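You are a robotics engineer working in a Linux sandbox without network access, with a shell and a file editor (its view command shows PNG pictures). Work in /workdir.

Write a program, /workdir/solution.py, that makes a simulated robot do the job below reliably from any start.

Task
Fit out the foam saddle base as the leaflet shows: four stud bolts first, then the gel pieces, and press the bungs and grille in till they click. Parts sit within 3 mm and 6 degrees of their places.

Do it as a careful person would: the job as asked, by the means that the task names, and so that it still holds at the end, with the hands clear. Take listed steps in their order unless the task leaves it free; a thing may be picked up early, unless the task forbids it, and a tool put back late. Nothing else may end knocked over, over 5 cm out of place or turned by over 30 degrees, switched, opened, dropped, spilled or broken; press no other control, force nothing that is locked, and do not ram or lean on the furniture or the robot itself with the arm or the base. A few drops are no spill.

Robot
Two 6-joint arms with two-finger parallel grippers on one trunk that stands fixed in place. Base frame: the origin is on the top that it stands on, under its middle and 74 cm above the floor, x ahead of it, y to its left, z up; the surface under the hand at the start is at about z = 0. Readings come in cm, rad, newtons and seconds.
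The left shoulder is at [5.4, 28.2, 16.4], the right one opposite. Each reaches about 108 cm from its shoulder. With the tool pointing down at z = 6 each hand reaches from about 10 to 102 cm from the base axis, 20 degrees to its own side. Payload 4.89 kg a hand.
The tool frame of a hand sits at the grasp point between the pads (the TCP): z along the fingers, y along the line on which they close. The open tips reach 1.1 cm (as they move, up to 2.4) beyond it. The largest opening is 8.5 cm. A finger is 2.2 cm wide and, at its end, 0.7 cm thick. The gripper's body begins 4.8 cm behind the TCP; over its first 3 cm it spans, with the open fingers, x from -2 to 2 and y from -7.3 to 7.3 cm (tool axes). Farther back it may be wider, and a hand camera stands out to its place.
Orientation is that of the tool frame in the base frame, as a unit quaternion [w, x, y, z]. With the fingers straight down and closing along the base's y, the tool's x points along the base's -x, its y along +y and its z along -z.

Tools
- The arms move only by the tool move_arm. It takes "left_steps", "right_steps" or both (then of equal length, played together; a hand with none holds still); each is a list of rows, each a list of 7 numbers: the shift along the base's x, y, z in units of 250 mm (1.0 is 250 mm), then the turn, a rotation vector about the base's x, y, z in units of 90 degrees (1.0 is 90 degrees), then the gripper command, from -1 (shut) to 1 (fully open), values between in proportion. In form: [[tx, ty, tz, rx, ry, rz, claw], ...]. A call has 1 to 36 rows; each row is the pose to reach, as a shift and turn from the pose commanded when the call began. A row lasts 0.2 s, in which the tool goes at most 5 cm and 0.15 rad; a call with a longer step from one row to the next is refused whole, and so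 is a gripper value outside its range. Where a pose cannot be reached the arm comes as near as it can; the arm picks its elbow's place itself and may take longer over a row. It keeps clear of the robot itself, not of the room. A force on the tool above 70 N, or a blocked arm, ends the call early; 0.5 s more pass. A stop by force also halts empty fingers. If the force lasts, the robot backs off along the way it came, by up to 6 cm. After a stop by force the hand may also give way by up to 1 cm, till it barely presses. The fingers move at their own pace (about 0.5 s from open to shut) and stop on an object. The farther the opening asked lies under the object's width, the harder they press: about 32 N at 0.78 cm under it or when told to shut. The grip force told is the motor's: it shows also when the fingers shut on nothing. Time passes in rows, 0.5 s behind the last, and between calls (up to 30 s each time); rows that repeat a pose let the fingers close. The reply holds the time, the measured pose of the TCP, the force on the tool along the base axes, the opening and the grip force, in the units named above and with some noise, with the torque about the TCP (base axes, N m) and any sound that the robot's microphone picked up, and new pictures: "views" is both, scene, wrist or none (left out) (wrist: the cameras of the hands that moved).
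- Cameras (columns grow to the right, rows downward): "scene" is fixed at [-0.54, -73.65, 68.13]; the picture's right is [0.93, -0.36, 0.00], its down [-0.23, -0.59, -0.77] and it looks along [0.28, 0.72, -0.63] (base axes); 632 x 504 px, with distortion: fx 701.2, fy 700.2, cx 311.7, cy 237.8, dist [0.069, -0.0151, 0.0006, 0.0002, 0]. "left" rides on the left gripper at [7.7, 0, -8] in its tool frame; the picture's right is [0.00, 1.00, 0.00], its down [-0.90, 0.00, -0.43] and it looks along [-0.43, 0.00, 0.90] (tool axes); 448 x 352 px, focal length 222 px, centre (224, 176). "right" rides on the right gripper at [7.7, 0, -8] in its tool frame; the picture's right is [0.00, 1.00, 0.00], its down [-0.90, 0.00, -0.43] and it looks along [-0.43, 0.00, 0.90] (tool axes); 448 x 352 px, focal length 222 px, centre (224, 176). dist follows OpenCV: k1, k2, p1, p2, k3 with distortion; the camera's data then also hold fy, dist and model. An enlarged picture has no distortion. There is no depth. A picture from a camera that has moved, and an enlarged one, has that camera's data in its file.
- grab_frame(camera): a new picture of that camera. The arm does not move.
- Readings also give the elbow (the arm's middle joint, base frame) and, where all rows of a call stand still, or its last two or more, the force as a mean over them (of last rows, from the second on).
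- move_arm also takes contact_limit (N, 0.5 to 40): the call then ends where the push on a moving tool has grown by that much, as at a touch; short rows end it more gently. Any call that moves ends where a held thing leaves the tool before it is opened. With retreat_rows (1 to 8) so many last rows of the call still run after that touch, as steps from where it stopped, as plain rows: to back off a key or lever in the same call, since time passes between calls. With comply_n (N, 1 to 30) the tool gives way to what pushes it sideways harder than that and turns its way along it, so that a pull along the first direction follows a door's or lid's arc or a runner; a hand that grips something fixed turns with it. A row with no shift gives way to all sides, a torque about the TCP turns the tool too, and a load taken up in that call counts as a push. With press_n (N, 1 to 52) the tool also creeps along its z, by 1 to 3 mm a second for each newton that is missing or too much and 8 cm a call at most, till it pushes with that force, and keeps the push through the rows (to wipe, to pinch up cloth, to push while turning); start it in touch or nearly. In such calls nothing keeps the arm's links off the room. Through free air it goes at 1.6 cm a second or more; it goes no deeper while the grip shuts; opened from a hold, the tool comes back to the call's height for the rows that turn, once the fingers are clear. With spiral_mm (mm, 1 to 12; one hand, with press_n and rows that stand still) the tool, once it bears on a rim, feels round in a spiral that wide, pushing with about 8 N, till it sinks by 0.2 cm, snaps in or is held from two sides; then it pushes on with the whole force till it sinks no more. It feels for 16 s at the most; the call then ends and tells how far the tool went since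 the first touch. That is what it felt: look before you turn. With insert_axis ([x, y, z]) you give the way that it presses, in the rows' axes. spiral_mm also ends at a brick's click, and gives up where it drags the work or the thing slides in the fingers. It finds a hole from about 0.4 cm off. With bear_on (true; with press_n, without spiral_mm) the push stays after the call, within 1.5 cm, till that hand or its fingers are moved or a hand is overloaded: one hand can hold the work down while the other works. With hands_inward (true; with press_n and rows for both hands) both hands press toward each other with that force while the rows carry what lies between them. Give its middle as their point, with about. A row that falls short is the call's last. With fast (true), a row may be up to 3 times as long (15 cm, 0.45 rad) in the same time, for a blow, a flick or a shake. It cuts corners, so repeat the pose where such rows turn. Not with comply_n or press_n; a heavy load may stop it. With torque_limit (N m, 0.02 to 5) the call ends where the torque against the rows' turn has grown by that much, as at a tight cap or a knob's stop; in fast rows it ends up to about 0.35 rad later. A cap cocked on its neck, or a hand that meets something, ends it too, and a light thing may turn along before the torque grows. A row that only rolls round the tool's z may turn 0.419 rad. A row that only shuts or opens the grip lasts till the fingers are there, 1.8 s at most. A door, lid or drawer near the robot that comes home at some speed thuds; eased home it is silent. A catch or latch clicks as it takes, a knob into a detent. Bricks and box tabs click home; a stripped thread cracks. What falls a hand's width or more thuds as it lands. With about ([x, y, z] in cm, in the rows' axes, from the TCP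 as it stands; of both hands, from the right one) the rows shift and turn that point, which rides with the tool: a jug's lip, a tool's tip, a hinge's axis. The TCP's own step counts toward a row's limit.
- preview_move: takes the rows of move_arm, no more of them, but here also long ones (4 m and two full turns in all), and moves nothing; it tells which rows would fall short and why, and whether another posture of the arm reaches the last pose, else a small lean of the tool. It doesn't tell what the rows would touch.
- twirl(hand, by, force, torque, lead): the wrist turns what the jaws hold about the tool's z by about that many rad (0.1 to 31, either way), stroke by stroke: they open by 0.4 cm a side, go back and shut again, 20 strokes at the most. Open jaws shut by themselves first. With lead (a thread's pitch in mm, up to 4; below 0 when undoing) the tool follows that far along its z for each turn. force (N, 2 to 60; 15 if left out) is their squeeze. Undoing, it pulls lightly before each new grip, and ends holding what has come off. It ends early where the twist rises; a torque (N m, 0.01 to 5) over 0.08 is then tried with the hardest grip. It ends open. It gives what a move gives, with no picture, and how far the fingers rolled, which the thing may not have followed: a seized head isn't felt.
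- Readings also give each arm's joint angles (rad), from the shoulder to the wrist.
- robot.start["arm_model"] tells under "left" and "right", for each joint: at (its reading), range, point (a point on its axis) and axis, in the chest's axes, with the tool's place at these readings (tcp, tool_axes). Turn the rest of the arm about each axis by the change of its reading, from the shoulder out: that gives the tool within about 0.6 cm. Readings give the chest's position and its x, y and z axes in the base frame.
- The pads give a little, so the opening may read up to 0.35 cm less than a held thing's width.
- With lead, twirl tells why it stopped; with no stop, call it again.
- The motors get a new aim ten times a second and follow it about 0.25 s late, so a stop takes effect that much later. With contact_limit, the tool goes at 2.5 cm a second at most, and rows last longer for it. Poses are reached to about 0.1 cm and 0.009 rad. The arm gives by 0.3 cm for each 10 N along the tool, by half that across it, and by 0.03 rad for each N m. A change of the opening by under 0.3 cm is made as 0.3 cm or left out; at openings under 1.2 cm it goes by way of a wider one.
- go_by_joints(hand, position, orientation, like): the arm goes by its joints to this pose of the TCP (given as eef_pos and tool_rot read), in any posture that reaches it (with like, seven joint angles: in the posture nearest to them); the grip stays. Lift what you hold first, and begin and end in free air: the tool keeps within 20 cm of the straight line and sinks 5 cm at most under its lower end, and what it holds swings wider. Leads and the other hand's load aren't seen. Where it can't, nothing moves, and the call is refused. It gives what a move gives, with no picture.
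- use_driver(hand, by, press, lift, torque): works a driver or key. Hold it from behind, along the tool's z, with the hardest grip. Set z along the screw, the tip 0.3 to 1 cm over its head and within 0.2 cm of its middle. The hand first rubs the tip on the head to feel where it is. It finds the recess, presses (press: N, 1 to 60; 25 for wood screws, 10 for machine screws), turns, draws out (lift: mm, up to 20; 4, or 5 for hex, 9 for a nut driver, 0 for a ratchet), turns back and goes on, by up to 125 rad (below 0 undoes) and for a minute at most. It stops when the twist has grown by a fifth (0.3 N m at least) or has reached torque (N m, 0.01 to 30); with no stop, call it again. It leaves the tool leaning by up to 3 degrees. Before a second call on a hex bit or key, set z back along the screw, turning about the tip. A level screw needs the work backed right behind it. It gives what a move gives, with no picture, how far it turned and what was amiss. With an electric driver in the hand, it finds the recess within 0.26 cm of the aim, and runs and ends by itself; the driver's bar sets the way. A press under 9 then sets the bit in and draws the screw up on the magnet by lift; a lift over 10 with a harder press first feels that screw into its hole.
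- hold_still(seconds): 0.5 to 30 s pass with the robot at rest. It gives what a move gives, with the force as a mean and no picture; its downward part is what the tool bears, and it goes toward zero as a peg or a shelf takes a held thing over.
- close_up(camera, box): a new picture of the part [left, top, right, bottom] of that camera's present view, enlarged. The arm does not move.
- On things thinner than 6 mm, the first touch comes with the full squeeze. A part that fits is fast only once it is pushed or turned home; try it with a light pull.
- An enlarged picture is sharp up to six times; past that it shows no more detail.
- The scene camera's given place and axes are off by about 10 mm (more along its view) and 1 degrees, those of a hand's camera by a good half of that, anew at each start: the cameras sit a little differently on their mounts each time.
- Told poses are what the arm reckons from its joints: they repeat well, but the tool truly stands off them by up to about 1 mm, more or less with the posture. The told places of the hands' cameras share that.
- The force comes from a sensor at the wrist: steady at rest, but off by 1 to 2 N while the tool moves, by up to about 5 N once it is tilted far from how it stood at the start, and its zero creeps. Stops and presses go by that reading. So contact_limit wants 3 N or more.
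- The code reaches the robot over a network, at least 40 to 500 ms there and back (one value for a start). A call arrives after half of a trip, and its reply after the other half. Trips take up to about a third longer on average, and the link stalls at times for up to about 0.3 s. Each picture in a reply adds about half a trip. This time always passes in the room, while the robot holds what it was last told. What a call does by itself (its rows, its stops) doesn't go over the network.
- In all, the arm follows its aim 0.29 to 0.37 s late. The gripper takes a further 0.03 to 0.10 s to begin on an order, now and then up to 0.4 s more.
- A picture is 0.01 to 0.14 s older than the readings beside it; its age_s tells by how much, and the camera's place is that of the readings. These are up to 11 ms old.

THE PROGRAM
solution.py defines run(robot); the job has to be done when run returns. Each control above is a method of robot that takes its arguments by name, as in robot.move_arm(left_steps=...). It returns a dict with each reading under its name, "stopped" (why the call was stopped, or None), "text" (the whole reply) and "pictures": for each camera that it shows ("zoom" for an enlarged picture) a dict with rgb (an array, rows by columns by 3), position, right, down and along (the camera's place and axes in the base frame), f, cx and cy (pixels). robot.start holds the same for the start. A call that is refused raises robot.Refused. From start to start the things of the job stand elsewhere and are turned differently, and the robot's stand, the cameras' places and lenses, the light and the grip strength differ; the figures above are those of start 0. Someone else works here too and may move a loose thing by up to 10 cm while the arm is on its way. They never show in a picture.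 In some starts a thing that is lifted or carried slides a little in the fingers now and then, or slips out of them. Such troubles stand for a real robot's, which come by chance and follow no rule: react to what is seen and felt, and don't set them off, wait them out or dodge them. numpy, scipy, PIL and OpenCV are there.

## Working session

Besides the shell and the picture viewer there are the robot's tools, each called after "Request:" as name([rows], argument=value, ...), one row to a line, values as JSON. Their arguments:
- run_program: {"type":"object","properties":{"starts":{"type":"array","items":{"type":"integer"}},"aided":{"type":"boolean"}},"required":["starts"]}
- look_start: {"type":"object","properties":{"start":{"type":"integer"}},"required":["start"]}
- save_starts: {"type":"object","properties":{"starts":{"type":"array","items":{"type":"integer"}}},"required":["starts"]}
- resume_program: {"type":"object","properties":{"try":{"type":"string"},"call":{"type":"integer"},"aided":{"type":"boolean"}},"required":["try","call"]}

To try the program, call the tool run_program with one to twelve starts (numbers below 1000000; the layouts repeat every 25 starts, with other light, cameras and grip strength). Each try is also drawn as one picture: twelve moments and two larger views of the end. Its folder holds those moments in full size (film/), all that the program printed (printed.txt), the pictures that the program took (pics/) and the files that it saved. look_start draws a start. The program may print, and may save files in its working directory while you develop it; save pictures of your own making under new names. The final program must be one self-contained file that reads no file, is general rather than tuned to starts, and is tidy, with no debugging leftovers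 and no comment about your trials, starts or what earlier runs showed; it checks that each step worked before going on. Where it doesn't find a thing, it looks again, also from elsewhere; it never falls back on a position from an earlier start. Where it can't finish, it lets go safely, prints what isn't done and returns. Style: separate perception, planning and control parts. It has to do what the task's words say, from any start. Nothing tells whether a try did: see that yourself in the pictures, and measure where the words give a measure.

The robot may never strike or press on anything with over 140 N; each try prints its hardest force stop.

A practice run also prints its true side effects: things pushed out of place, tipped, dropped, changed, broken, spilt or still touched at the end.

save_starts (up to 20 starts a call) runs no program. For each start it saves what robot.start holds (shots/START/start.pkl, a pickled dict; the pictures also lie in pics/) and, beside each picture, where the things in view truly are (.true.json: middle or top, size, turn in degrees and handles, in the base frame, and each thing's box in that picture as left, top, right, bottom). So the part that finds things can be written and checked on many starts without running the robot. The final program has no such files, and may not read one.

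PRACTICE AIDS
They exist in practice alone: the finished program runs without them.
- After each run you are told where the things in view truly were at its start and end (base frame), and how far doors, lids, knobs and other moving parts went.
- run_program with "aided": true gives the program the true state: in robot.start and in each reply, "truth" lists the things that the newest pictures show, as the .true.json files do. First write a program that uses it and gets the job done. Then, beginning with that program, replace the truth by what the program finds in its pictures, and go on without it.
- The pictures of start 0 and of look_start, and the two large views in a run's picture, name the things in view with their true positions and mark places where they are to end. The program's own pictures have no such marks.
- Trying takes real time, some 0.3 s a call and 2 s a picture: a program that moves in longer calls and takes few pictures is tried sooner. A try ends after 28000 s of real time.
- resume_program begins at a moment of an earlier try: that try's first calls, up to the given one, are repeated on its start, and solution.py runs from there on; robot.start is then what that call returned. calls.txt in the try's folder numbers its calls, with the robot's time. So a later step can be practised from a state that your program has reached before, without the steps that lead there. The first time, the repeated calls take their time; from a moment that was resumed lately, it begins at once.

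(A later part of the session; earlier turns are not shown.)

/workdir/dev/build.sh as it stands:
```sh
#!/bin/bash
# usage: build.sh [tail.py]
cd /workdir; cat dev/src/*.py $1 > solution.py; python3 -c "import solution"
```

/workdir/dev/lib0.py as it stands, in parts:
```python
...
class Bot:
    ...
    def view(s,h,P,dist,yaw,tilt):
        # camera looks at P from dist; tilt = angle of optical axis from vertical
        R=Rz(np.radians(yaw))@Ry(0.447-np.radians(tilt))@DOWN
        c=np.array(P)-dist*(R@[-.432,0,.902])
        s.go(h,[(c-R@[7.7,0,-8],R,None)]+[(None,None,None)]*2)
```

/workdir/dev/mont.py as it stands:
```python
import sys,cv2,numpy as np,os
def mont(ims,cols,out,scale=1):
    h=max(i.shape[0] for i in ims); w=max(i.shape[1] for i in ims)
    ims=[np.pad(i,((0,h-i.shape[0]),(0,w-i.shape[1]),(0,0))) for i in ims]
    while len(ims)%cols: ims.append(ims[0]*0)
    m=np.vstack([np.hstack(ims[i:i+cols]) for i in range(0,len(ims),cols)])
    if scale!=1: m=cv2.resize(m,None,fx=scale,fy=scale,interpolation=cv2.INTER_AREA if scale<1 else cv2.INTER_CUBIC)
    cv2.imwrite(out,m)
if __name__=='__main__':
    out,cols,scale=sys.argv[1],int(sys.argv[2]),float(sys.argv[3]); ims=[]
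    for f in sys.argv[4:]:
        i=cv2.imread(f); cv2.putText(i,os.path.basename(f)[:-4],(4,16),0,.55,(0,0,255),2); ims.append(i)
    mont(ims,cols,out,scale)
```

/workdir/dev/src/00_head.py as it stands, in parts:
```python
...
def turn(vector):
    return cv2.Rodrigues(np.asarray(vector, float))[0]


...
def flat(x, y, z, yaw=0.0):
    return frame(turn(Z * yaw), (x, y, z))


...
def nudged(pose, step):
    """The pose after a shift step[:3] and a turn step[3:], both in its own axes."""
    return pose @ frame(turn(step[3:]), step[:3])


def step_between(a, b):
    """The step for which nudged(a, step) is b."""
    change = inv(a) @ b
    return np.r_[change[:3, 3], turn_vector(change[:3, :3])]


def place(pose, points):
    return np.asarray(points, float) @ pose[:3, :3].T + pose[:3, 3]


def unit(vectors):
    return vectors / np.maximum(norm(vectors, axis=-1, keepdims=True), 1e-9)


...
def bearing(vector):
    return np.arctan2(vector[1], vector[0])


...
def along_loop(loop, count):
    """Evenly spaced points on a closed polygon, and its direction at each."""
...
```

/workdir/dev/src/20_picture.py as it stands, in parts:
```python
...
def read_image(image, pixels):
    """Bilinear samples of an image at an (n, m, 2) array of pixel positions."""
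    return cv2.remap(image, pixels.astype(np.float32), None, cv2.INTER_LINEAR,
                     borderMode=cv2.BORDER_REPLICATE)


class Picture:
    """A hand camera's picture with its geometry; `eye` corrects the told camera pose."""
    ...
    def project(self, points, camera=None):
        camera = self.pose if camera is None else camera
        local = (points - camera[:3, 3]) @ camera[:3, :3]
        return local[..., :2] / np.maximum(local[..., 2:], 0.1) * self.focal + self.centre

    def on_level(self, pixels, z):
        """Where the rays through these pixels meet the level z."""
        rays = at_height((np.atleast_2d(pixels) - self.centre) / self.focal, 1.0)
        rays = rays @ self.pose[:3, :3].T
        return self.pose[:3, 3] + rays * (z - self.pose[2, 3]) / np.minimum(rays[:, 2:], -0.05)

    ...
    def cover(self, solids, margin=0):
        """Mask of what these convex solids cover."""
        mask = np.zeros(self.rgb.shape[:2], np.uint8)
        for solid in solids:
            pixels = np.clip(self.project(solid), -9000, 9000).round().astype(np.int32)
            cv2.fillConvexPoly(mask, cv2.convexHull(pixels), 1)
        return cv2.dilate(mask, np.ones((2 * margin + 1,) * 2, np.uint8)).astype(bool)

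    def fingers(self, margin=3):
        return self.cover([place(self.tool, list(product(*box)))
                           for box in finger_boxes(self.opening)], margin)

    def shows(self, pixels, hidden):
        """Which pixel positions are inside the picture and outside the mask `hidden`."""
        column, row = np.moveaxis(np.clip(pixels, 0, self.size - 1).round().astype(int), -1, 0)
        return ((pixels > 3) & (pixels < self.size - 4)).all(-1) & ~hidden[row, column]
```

```bash
cd /workdir; grep -h -i "stop" runs/007_*/calls.txt | head; grep -h "out of reach" runs/007_*/printed.txt | cut -c1-170; python3 - <<'E'
import sys;sys.path.insert(0,'dev')
from geo import *
ims=[]
for s in (1,13,17):
    L=pickle.load(open(f'runs/007_start{s}/log.pkl','rb'))
    seen=0
    for i,l in enumerate(L):
        st=l['state']
        if 'stops so far' in st['text'] and not seen: seen=1; print(s,i,l['tag'],l.get('thing',{}).get('name'),st['stopped'],st[l['cam']+'_eef_pos'],st[l['cam']+'_wrist_force'])
    o=[l for l in L if l['tag']=='over'][0]; sv=[l for l in L if l['tag']=='survey']
    ims+=[list(l['pictures'].values())[0]['rgb'][:,:,::-1] for l in (o,sv[0],sv[1],sv[4])]
mont(ims,4,'view/a.png')
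E
```

```text
right hand out of reach, approached as far as the arm can: row 1 (row 1: the arm would meet the other arm; short by 1.0 cm and 0.0 rad)
left hand out of reach, approached as far as the arm can: row 7 (row 7: the arm would meet the robot's body; short by 0.9 cm and 0.017 rad)
left hand out of reach, approached as far as the arm can: row 1 (row 1: the arm would meet the robot's body; short by 0.6 cm and 0.0 rad)
left hand out of reach, approached as far as the arm can: row 6 (row 6: the arm would meet the other arm; short by 0.9 cm and 0.0 rad)
left hand out of reach, approached as far as the arm can: row 6 (row 6: the arm would meet the other arm; short by 1.4 cm and 0.0 rad)
left hand out of reach, approached as far as the arm can: row 7 (row 7: the arm would meet the other arm; short by 0.7 cm and 0.0 rad)
1 17 close orange bung stopped in row 6 (right hand): the force on the tool passed its limit at 70 N (the readings are from after the stop); the commanded pose is now the measured one [34.46, 9.66, 7.72] [0.1, -1.3, 7.6]
13 18 close orange bung stopped in row 8 (right hand): the force on the tool passed its limit at 70 N (the readings are from after the stop); the commanded pose is now the measured one [56.94, 22.0, 10.63] [-4.4, -2.3, 3.5]
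```

View /workdir/view/a.png

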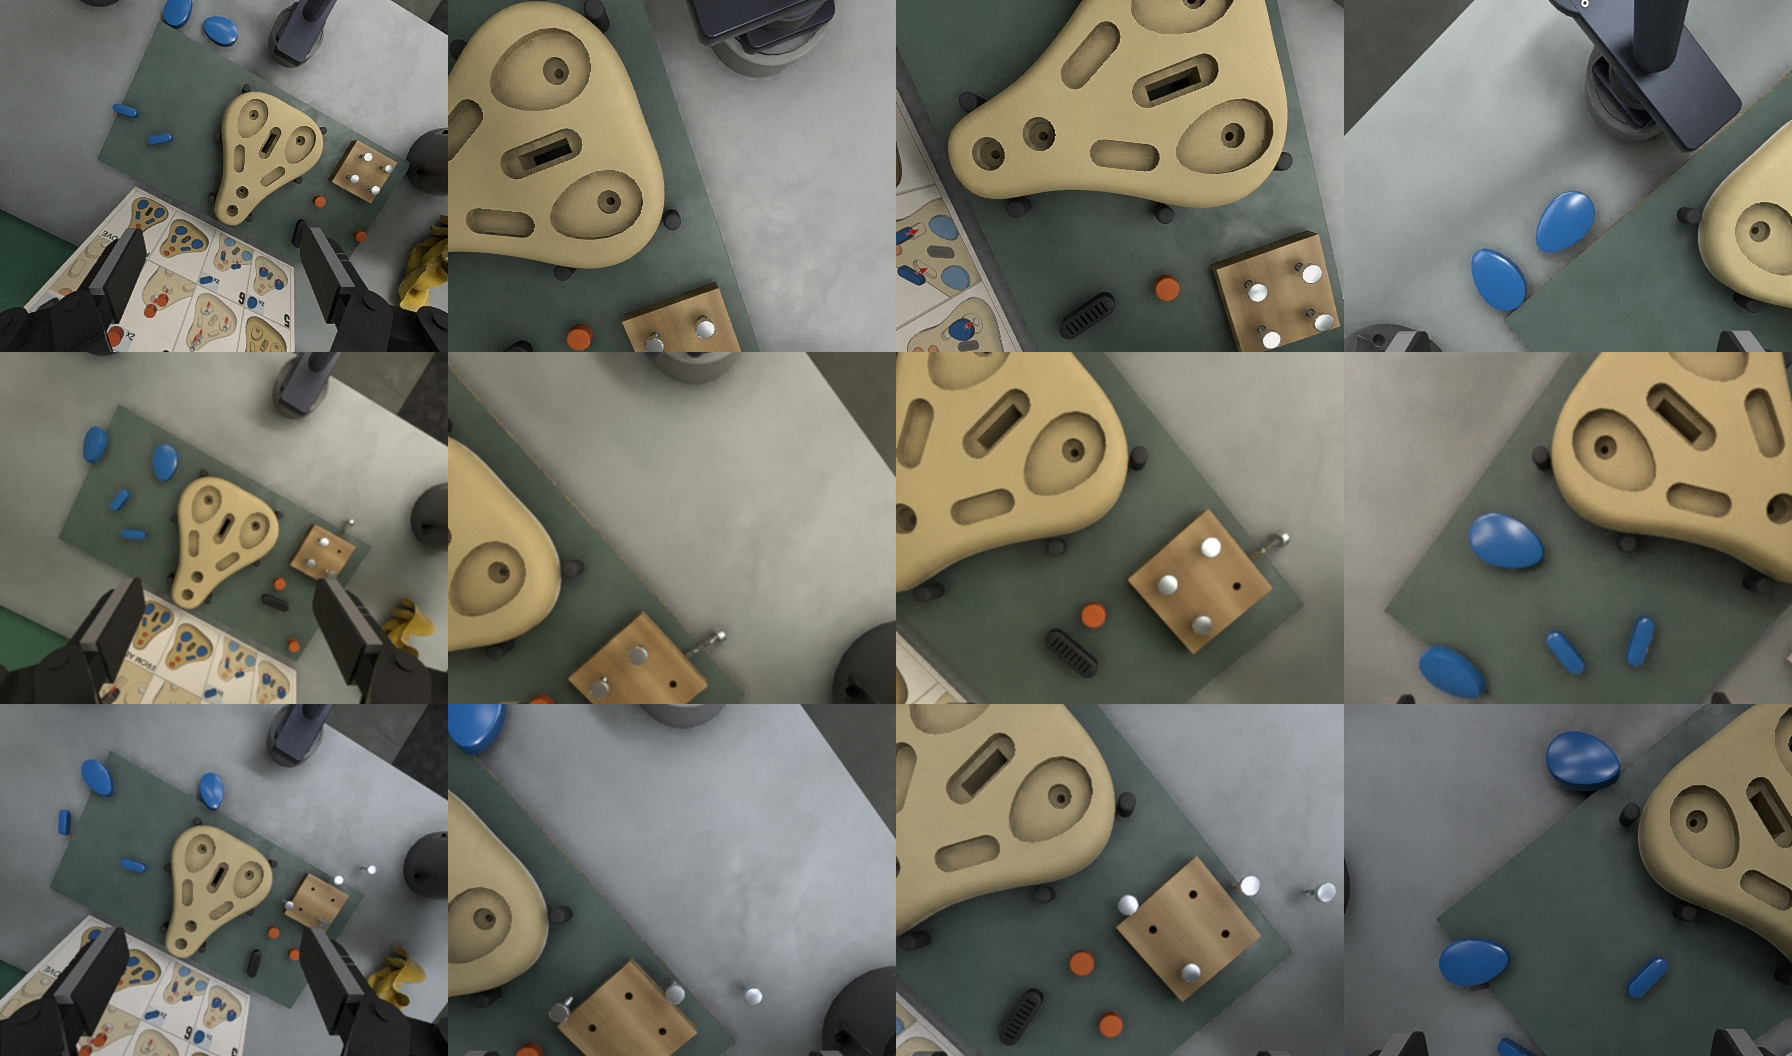

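```bash
cd /workdir
cat > dev/src/22_edges.py <<'E'
def ramp(values, low, high):
    return np.clip((values - low) / (high - low), 0, 1).astype(np.float32)


def likeness(picture, colour):
    """How much each pixel looks like this material, from 0 to 1."""
    red, green, blue = np.moveaxis(picture.rgb, 2, 0)
    warm, reddish = (red - blue) / (red + blue + 10), (red - green) / (red + green + 10)
    grey = picture.rgb.mean(2)
    if colour == "blue":
        return ramp(-warm, 0.08, 0.42)
    if colour == "orange":
        return ramp(reddish, 0.12, 0.3)
    if colour == "foam":
        return ramp(warm, 0.07, 0.15) * ramp(-warm, -0.5, -0.4) * ramp(grey, 40, 60)
    neutral = ramp(-abs(warm + 0.01), -0.2, -0.1)
    if colour == "black":
        return ramp(-grey / np.percentile(grey, 60), -0.75, -0.45) * neutral
    return neutral * ramp(reddish, -0.075, -0.035) * ramp(grey, 45, 70)


def grain(picture):
    """The usual colour change from one pixel to the next where there is no edge."""
    return float(np.median(norm(np.diff(picture.rgb[::4], axis=1), axis=2))) + 0.15


def find_edges(image, pixels, normals, reach, floor):
    """Distance along each outward normal to the outline that the image shows near there.

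    A one-channel image must fall across the outline; a colour image need only change.
    Of several clear edges the nearer and outer one wins.  Also tells where one was found.
    """
    steps = np.arange(-np.ceil(reach) - 1, np.ceil(reach) + 1.1, 0.5)
    profile = read_image(image, pixels[:, None] + normals[:, None] * steps[:, None])
    change = profile[:, :-2] - profile[:, 2:]
    strength = norm(change, axis=2) if change.ndim == 3 else change
    before, here, after = strength[:, :-2], strength[:, 1:-1], strength[:, 2:]
    steps = steps[2:-2]
    peaks = (here >= before) & (here > after) & (here > floor)
    clear = np.maximum(0.25 * here.max(1, keepdims=True), floor)
    merit = peaks * here / (abs(here) + clear) * np.exp(-0.5 * (steps / reach - 0.25) ** 2)
    best = np.arange(len(pixels)), merit.argmax(1)
    bend = np.minimum(before[best] - 2 * here[best] + after[best], -1e-6)
    return steps[best[1]] + np.clip((before[best] - after[best]) / bend, -1, 1) / 4, peaks[best]


@dataclass
class Edges:
    """Model points paired with the picture's edges that they should lie on."""
    picture: Picture
    points: np.ndarray
    pixels: np.ndarray
    normals: np.ndarray
    sought: int

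    @classmethod
    def search(cls, picture, image, floor, reach, points, pixels, normals):
        if not len(points):
            return cls(picture, points, pixels, normals, 0)
        offsets, found = find_edges(image, pixels, normals, reach, floor)
        pixels = pixels + normals * offsets[:, None]
        return cls(picture, points[found], pixels[found], normals[found], len(points))

    def misses(self, pose, camera=None):
        seen = self.picture.project(place(pose, self.points), camera)
        return ((seen - self.pixels) * self.normals).sum(1)


def robust_step(misses, size, spread, prior):
    """The step that makes misses(step) small, ignoring outliers, and prior(step) small."""
    probes = np.eye(size) * 1e-4
    step = np.zeros(size)
    (miss, slope), (pull, pull_slope) = [
        (f(step), np.transpose([f(probe) - f(step) for probe in probes]) / 1e-4)
        for f in (misses, prior)]
    for width in (3 * spread, 2 * spread, spread, spread):
        weighted = slope.T / (1 + ((miss + slope @ step) / width) ** 2)
        step = -np.linalg.solve(weighted @ slope + pull_slope.T @ pull_slope,
                                weighted @ miss + pull_slope.T @ pull)
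    return step


def fit_pose(pose, edges, spread, expected, slack):
    """The pose that fits the edges best and is within about `slack` of the expected one."""
    step = robust_step(lambda s: np.concatenate([e.misses(nudged(pose, s)) for e in edges]),
                       6, spread, lambda s: step_between(expected, nudged(pose, s)) / slack)
    return nudged(pose, step)


def agreement(pose, edges, tolerance):
    """The share of the sought points that lie on an edge."""
    hits = sum((abs(e.misses(pose)) < tolerance).sum() for e in edges)
    return hits / max(sum(e.sought for e in edges), 30)


E
cat > dev/src/24_saddle.py <<'E'
def rim_edges(picture, saddle, reach, covering=()):
    """The edges near the rims of the saddle's recesses, save where solids cover them."""
    loops = [along_loop(seat.rim, int(12 * seat.kind.length + 10))
             for seat in SEATS if seat.kind is not BOLT or seat.pose[0, 3] < 0]
    points, directions = (np.vstack(each) for each in zip(*loops))
    pixels = picture.project(place(saddle, points))
    ahead = unit(picture.project(place(saddle, points + 0.01 * directions)) - pixels)
    normals = np.c_[-ahead[:, 1], ahead[:, 0]]
    seen = picture.shows(pixels, picture.fingers() | picture.cover(covering, 2))
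    return Edges.search(picture, picture.rgb, 3 * grain(picture), reach,
                        points[seen], pixels[seen], normals[seen])


def fit_saddle(picture, saddle, reaches, slack, covering=()):
    """The saddle's pose refined on its rims, and how well they agree."""
    expected = saddle
    for reach in reaches:
        edges = [rim_edges(picture, saddle, reach, covering)]
        saddle = fit_pose(saddle, edges, reach / 4, expected, slack)
    return saddle, agreement(saddle, edges, 1.0)


def snap_saddle(picture, guess):
    """Fit the saddle from a guess that may be a cm or two off."""
    slack = np.array([2, 2, 0.5, 0.005, 0.005, 0.1])
    fits = [fit_saddle(picture, guess @ flat(x, y, 0), (8, 6, 4, 3, 2), slack)
            for x, y in product((0, -0.9, 0.9), repeat=2)]
    return max(fits, key=lambda fit: fit[1])


def blobs(mask, least):
    """The pixel positions of each patch of the mask with at least so many pixels."""
    count, labels, stats, _ = cv2.connectedComponentsWithStats(mask.astype(np.uint8))
    return [np.argwhere(labels == i)[:, ::-1] for i in range(1, count)
            if stats[i, cv2.CC_STAT_AREA] >= least]


def footprint(picture, pixels, z):
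    """Middle, heading, length and width of a patch, laid out on the level z."""
    hull = picture.on_level(cv2.convexHull(pixels.astype(np.float32))[:, 0], z)[:, :2]
    m = cv2.moments(hull.astype(np.float32))
    yaw = 0.5 * np.arctan2(2 * m["mu11"], m["mu20"] - m["mu02"])
    length, width = np.ptp(hull @ turn(Z * yaw)[:2, :2], axis=0)
    return np.r_[np.array([m["m10"], m["m01"]]) / max(m["m00"], 1e-6), z], yaw, length, width


def find_saddle(picture):
    """The saddle's pose in a picture from high above, or None."""
    foam = (likeness(picture, "foam") > 0.5).astype(np.uint8)
    warmth = (picture.rgb[..., 0] - picture.rgb[..., 2]) * foam
    for least in (0, 25, 40, 55):
        mask = cv2.morphologyEx((warmth > least).astype(np.uint8), cv2.MORPH_OPEN, np.ones((3, 3)))
        for pixels in blobs(mask, 1200):
            middle, yaw, length, width = footprint(picture, pixels, SADDLE_TOP)
            if 21 < length < 33 and 15 < width < 26:
                for way in (0, np.pi):
                    saddle, quality = snap_saddle(picture, flat(*middle, yaw + way) @ flat(0.7, 0, 0))
                    if quality > 0.6:
                        return saddle
    return None


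def levelled(saddle):
    return flat(*saddle[:3, 3], bearing(saddle[:3, 0]))


def calibrate(pictures, saddle):
    """The camera's offset on its mount and the saddle's pose, from views all round it."""
    views = []
    for picture in pictures:
        seen, quality = snap_saddle(picture, saddle)
        if quality > 0.55:
            views.append(rim_edges(picture, seen, 2))
    if len(views) < 3:
        return None
    slack = np.array([2, 2, 2, 0.03, 0.03, 0.03, 5, 5, 0.01, 0.0002, 0.0002, 0.3])
    saddle = flat(*saddle[:2, 3], SADDLE_TOP, bearing(saddle[:3, 0]))

    def misses(x):
        return np.concatenate([v.misses(nudged(saddle, x[6:]), nudged(v.picture.told, x[:6]))
                               for v in views])

    x = np.zeros(12)
    for spread in (20, 2, 0.5):
        x = x + robust_step(lambda s: misses(x + s), 12, spread, lambda s: (x + s) / slack)
    if np.median(abs(misses(x))) > 0.8:
        return None
    return nudged(np.eye(4), x[:6]), nudged(saddle, x[6:])


E
sed -i '/^from scipy.optimize/d' dev/src/00_head.py; chmod +x dev/build.sh; dev/build.sh; cat > dev/t_cal.py <<'E'
import sys;sys.path[:0]=['.','dev']
from solution import *
from mont import mont
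import pickle,time
np.set_printoptions(precision=3,suppress=True,linewidth=150)
def pic(l,eye=np.eye(4)): return Picture(list(l['pictures'].values())[0],eye,CAMERA_MOUNT,l['state'][l['cam']+'_width'])
if __name__=='__main__':
  C={}
  for s in (1,13,17):
    L=pickle.load(open(f'runs/007_start{s}/log.pkl','rb'))
    for h in('right','left'):
        t=time.time()
        S=find_saddle(pic([l for l in L if l['tag']=='over' and l['cam']==h][0]))
        P=[l for l in L if l['tag']=='cal' and l['cam']==h]
        eye,S2=calibrate([pic(l) for l in P],S); C[s,h]=eye,S2
        print(s,h,S[:3,3],step_between(np.eye(4),eye),step_between(np.eye(4),S2),time.time()-t)
        for l in P:
            S3,q=fit_saddle(pic(l,eye),S2,(3,2),np.array([1,1,1e-4,1e-5,1e-5,.1])); print('    ',step_between(S2,S3)[[0,1,5]],round(q,2),end='')
        print()
  pickle.dump(C,open('dev/cal.pkl','wb'))
E
python3 dev/t_cal.py
```

```text
1 right [25.321  5.42   7.198] [ 0.147 -0.453 -0.516  0.001 -0.008  0.007] [24.979  5.003  7.511  0.     0.     0.003] 0.7400462627410889
     [-0.001 -0.005  0.   ] 1.0     [-0.003 -0.004 -0.   ] 1.0     [-0.003  0.011  0.   ] 1.0     [ 0.009 -0.002 -0.   ] 1.0
1 left [24.034  4.72   7.606] [-0.204  0.256  0.061 -0.008  0.005  0.006] [24.575  4.471  7.524 -0.    -0.     0.032] 0.7847096920013428
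     [0.001 0.004 0.   ] 1.0     [-0.005  0.012  0.   ] 1.0     [-0.003 -0.016 -0.   ] 1.0     [ 0.008 -0.001 -0.001] 1.0
13 right [35.164  0.582  7.992] [-0.167 -0.039  0.447  0.011 -0.006 -0.004] [34.965 -0.01   7.5    0.     0.    -0.   ] 0.8991191387176514
     [0.001 0.    0.   ] 1.0     [-0.005  0.006  0.   ] 1.0     [ 0.002 -0.007 -0.   ] 1.0     [0.001 0.001 0.   ] 0.99
13 left [35.09 -0.26  7.76] [ 0.246  0.237  0.182  0.011 -0.004  0.014] [34.953 -0.087  7.518  0.     0.    -0.008] 0.9233243465423584
     [-0.01  -0.004 -0.   ] 0.99     [0.003 0.011 0.   ] 1.0     [ 0.011 -0.013 -0.001] 1.0     [-0.005  0.005  0.   ] 0.99
17 right [35.128 -0.669  8.172] [ 0.379 -0.027  0.667 -0.003  0.009 -0.002] [34.89   0.096  7.498  0.     0.     0.   ] 0.9151782989501953
     [-0.004 -0.002 -0.   ] 1.0     [-0.015  0.025  0.   ] 1.0     [ 0.017 -0.022 -0.001] 1.0     [ 0.001 -0.002  0.   ] 0.99
17 left [34.362  0.358  7.384] [-0.207  0.43  -0.077 -0.005  0.007 -0.001] [34.944  0.026  7.487  0.     0.     0.007] 0.8415625095367432
     [ 0.008 -0.012 -0.   ] 1.0     [ 0.018  0.014 -0.001] 1.0     [-0.006  0.004  0.001] 1.0     [-0.016 -0.005  0.   ] 1.0
```

```bash
cd /workdir; python3 - <<'E'
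import re
p='dev/src/24_saddle.py'; s=open(p).read()
a=s.index("    slack = np.array([2, 2, 2, 0.03"); b=s.index("    if np.median(abs(misses(x)))")
s=s[:a]+'''    # Unknowns: the camera's offset, the saddle's, and the arm's small error in each view.
    slack = np.r_[2, 2, 2, 0.03, 0.03, 0.03, 5, 5, 0.01, 1e-5, 1e-5, 0.3,
                  np.tile([0.08] * 3 + [0.0005] * 3, len(views))]
    saddle = flat(*saddle[:2, 3], SADDLE_TOP, bearing(saddle[:3, 0]))

    def misses(x):
        eye, base, *errors = x.reshape(-1, 6)
        return np.concatenate([v.misses(nudged(saddle, base), nudged(v.picture.told, eye + error))
                               for v, error in zip(views, errors)])

    x = np.zeros(len(slack))
    for spread in (20, 2, 0.5):
        x = x + robust_step(lambda s: misses(x + s), len(x), spread, lambda s: (x + s) / slack)
    print(x.reshape(-1,6)[2:]*[1,1,1,100,100,100])
'''+s[b:].replace("x[6:])","x[6:12])")
open(p,'w').write(s)
E
dev/build.sh; python3 dev/t_cal.py | grep -v '^     '; sed -i '/print(x.reshape/d' dev/src/24_saddle.py
```

```text
[[ 0.004 -0.008  0.006  0.001  0.001 -0.002]
 [ 0.001  0.007 -0.013 -0.002  0.     0.01 ]
 [-0.012 -0.005  0.006  0.005  0.004 -0.003]
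 [ 0.008  0.006  0.001 -0.004 -0.006 -0.005]]
1 right [25.321  5.42   7.198] [ 0.235 -0.458 -0.506  0.001 -0.011  0.01 ] [24.979  5.007  7.5   -0.     0.    -0.001] 0.9078359603881836
[[ 0.003 -0.006 -0.005 -0.     0.003  0.017]
 [-0.008  0.013 -0.007 -0.001  0.001 -0.   ]
 [ 0.016 -0.013  0.022  0.007 -0.004  0.009]
 [-0.012  0.006 -0.01  -0.006  0.    -0.025]]
1 left [24.034  4.72   7.606] [-0.286  0.241  0.082 -0.008  0.008  0.001] [24.57   4.471  7.5   -0.    -0.     0.038] 0.919100284576416
[[ 0.001 -0.002 -0.003 -0.003  0.006  0.007]
 [-0.006  0.004  0.009  0.002 -0.002  0.003]
 [ 0.005 -0.001 -0.005 -0.005  0.002 -0.01 ]
 [ 0.    -0.002 -0.     0.006 -0.006 -0.001]]
13 right [35.164  0.582  7.992] [-0.19  -0.031  0.447  0.011 -0.005 -0.005] [34.968 -0.011  7.5    0.     0.     0.001] 0.9238841533660889
[[-0.001  0.009 -0.     0.    -0.006  0.   ]
 [-0.009  0.006 -0.     0.001 -0.001 -0.002]
 [ 0.006 -0.019 -0.001 -0.003  0.005 -0.005]
 [ 0.005  0.004  0.002  0.001  0.002  0.007]]
13 left [35.09 -0.26  7.76] [ 0.214  0.239  0.197  0.012 -0.002  0.011] [34.952 -0.087  7.5    0.     0.    -0.004] 0.8487112522125244
[[ 0.006  0.001  0.001 -0.006  0.01  -0.   ]
 [-0.027  0.006 -0.    -0.    -0.007  0.009]
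 [ 0.022 -0.006 -0.012 -0.002  0.003 -0.011]
 [-0.001 -0.001  0.013  0.008 -0.007  0.002]]
17 right [35.128 -0.669  8.172] [ 0.367 -0.009  0.66  -0.002  0.009 -0.003] [34.895  0.094  7.5    0.     0.     0.001] 0.8191335201263428
[[ 0.011  0.007  0.015 -0.004 -0.008 -0.007]
 [-0.023 -0.008 -0.005 -0.001 -0.004 -0.007]
 [-0.002  0.015 -0.018 -0.006 -0.    -0.   ]
 [ 0.014 -0.013  0.008  0.011  0.012  0.014]]
17 left [34.362  0.358  7.384] [-0.09   0.397 -0.08  -0.006  0.003  0.004] [34.95   0.028  7.5    0.     0.     0.001] 0.8100810050964355
```

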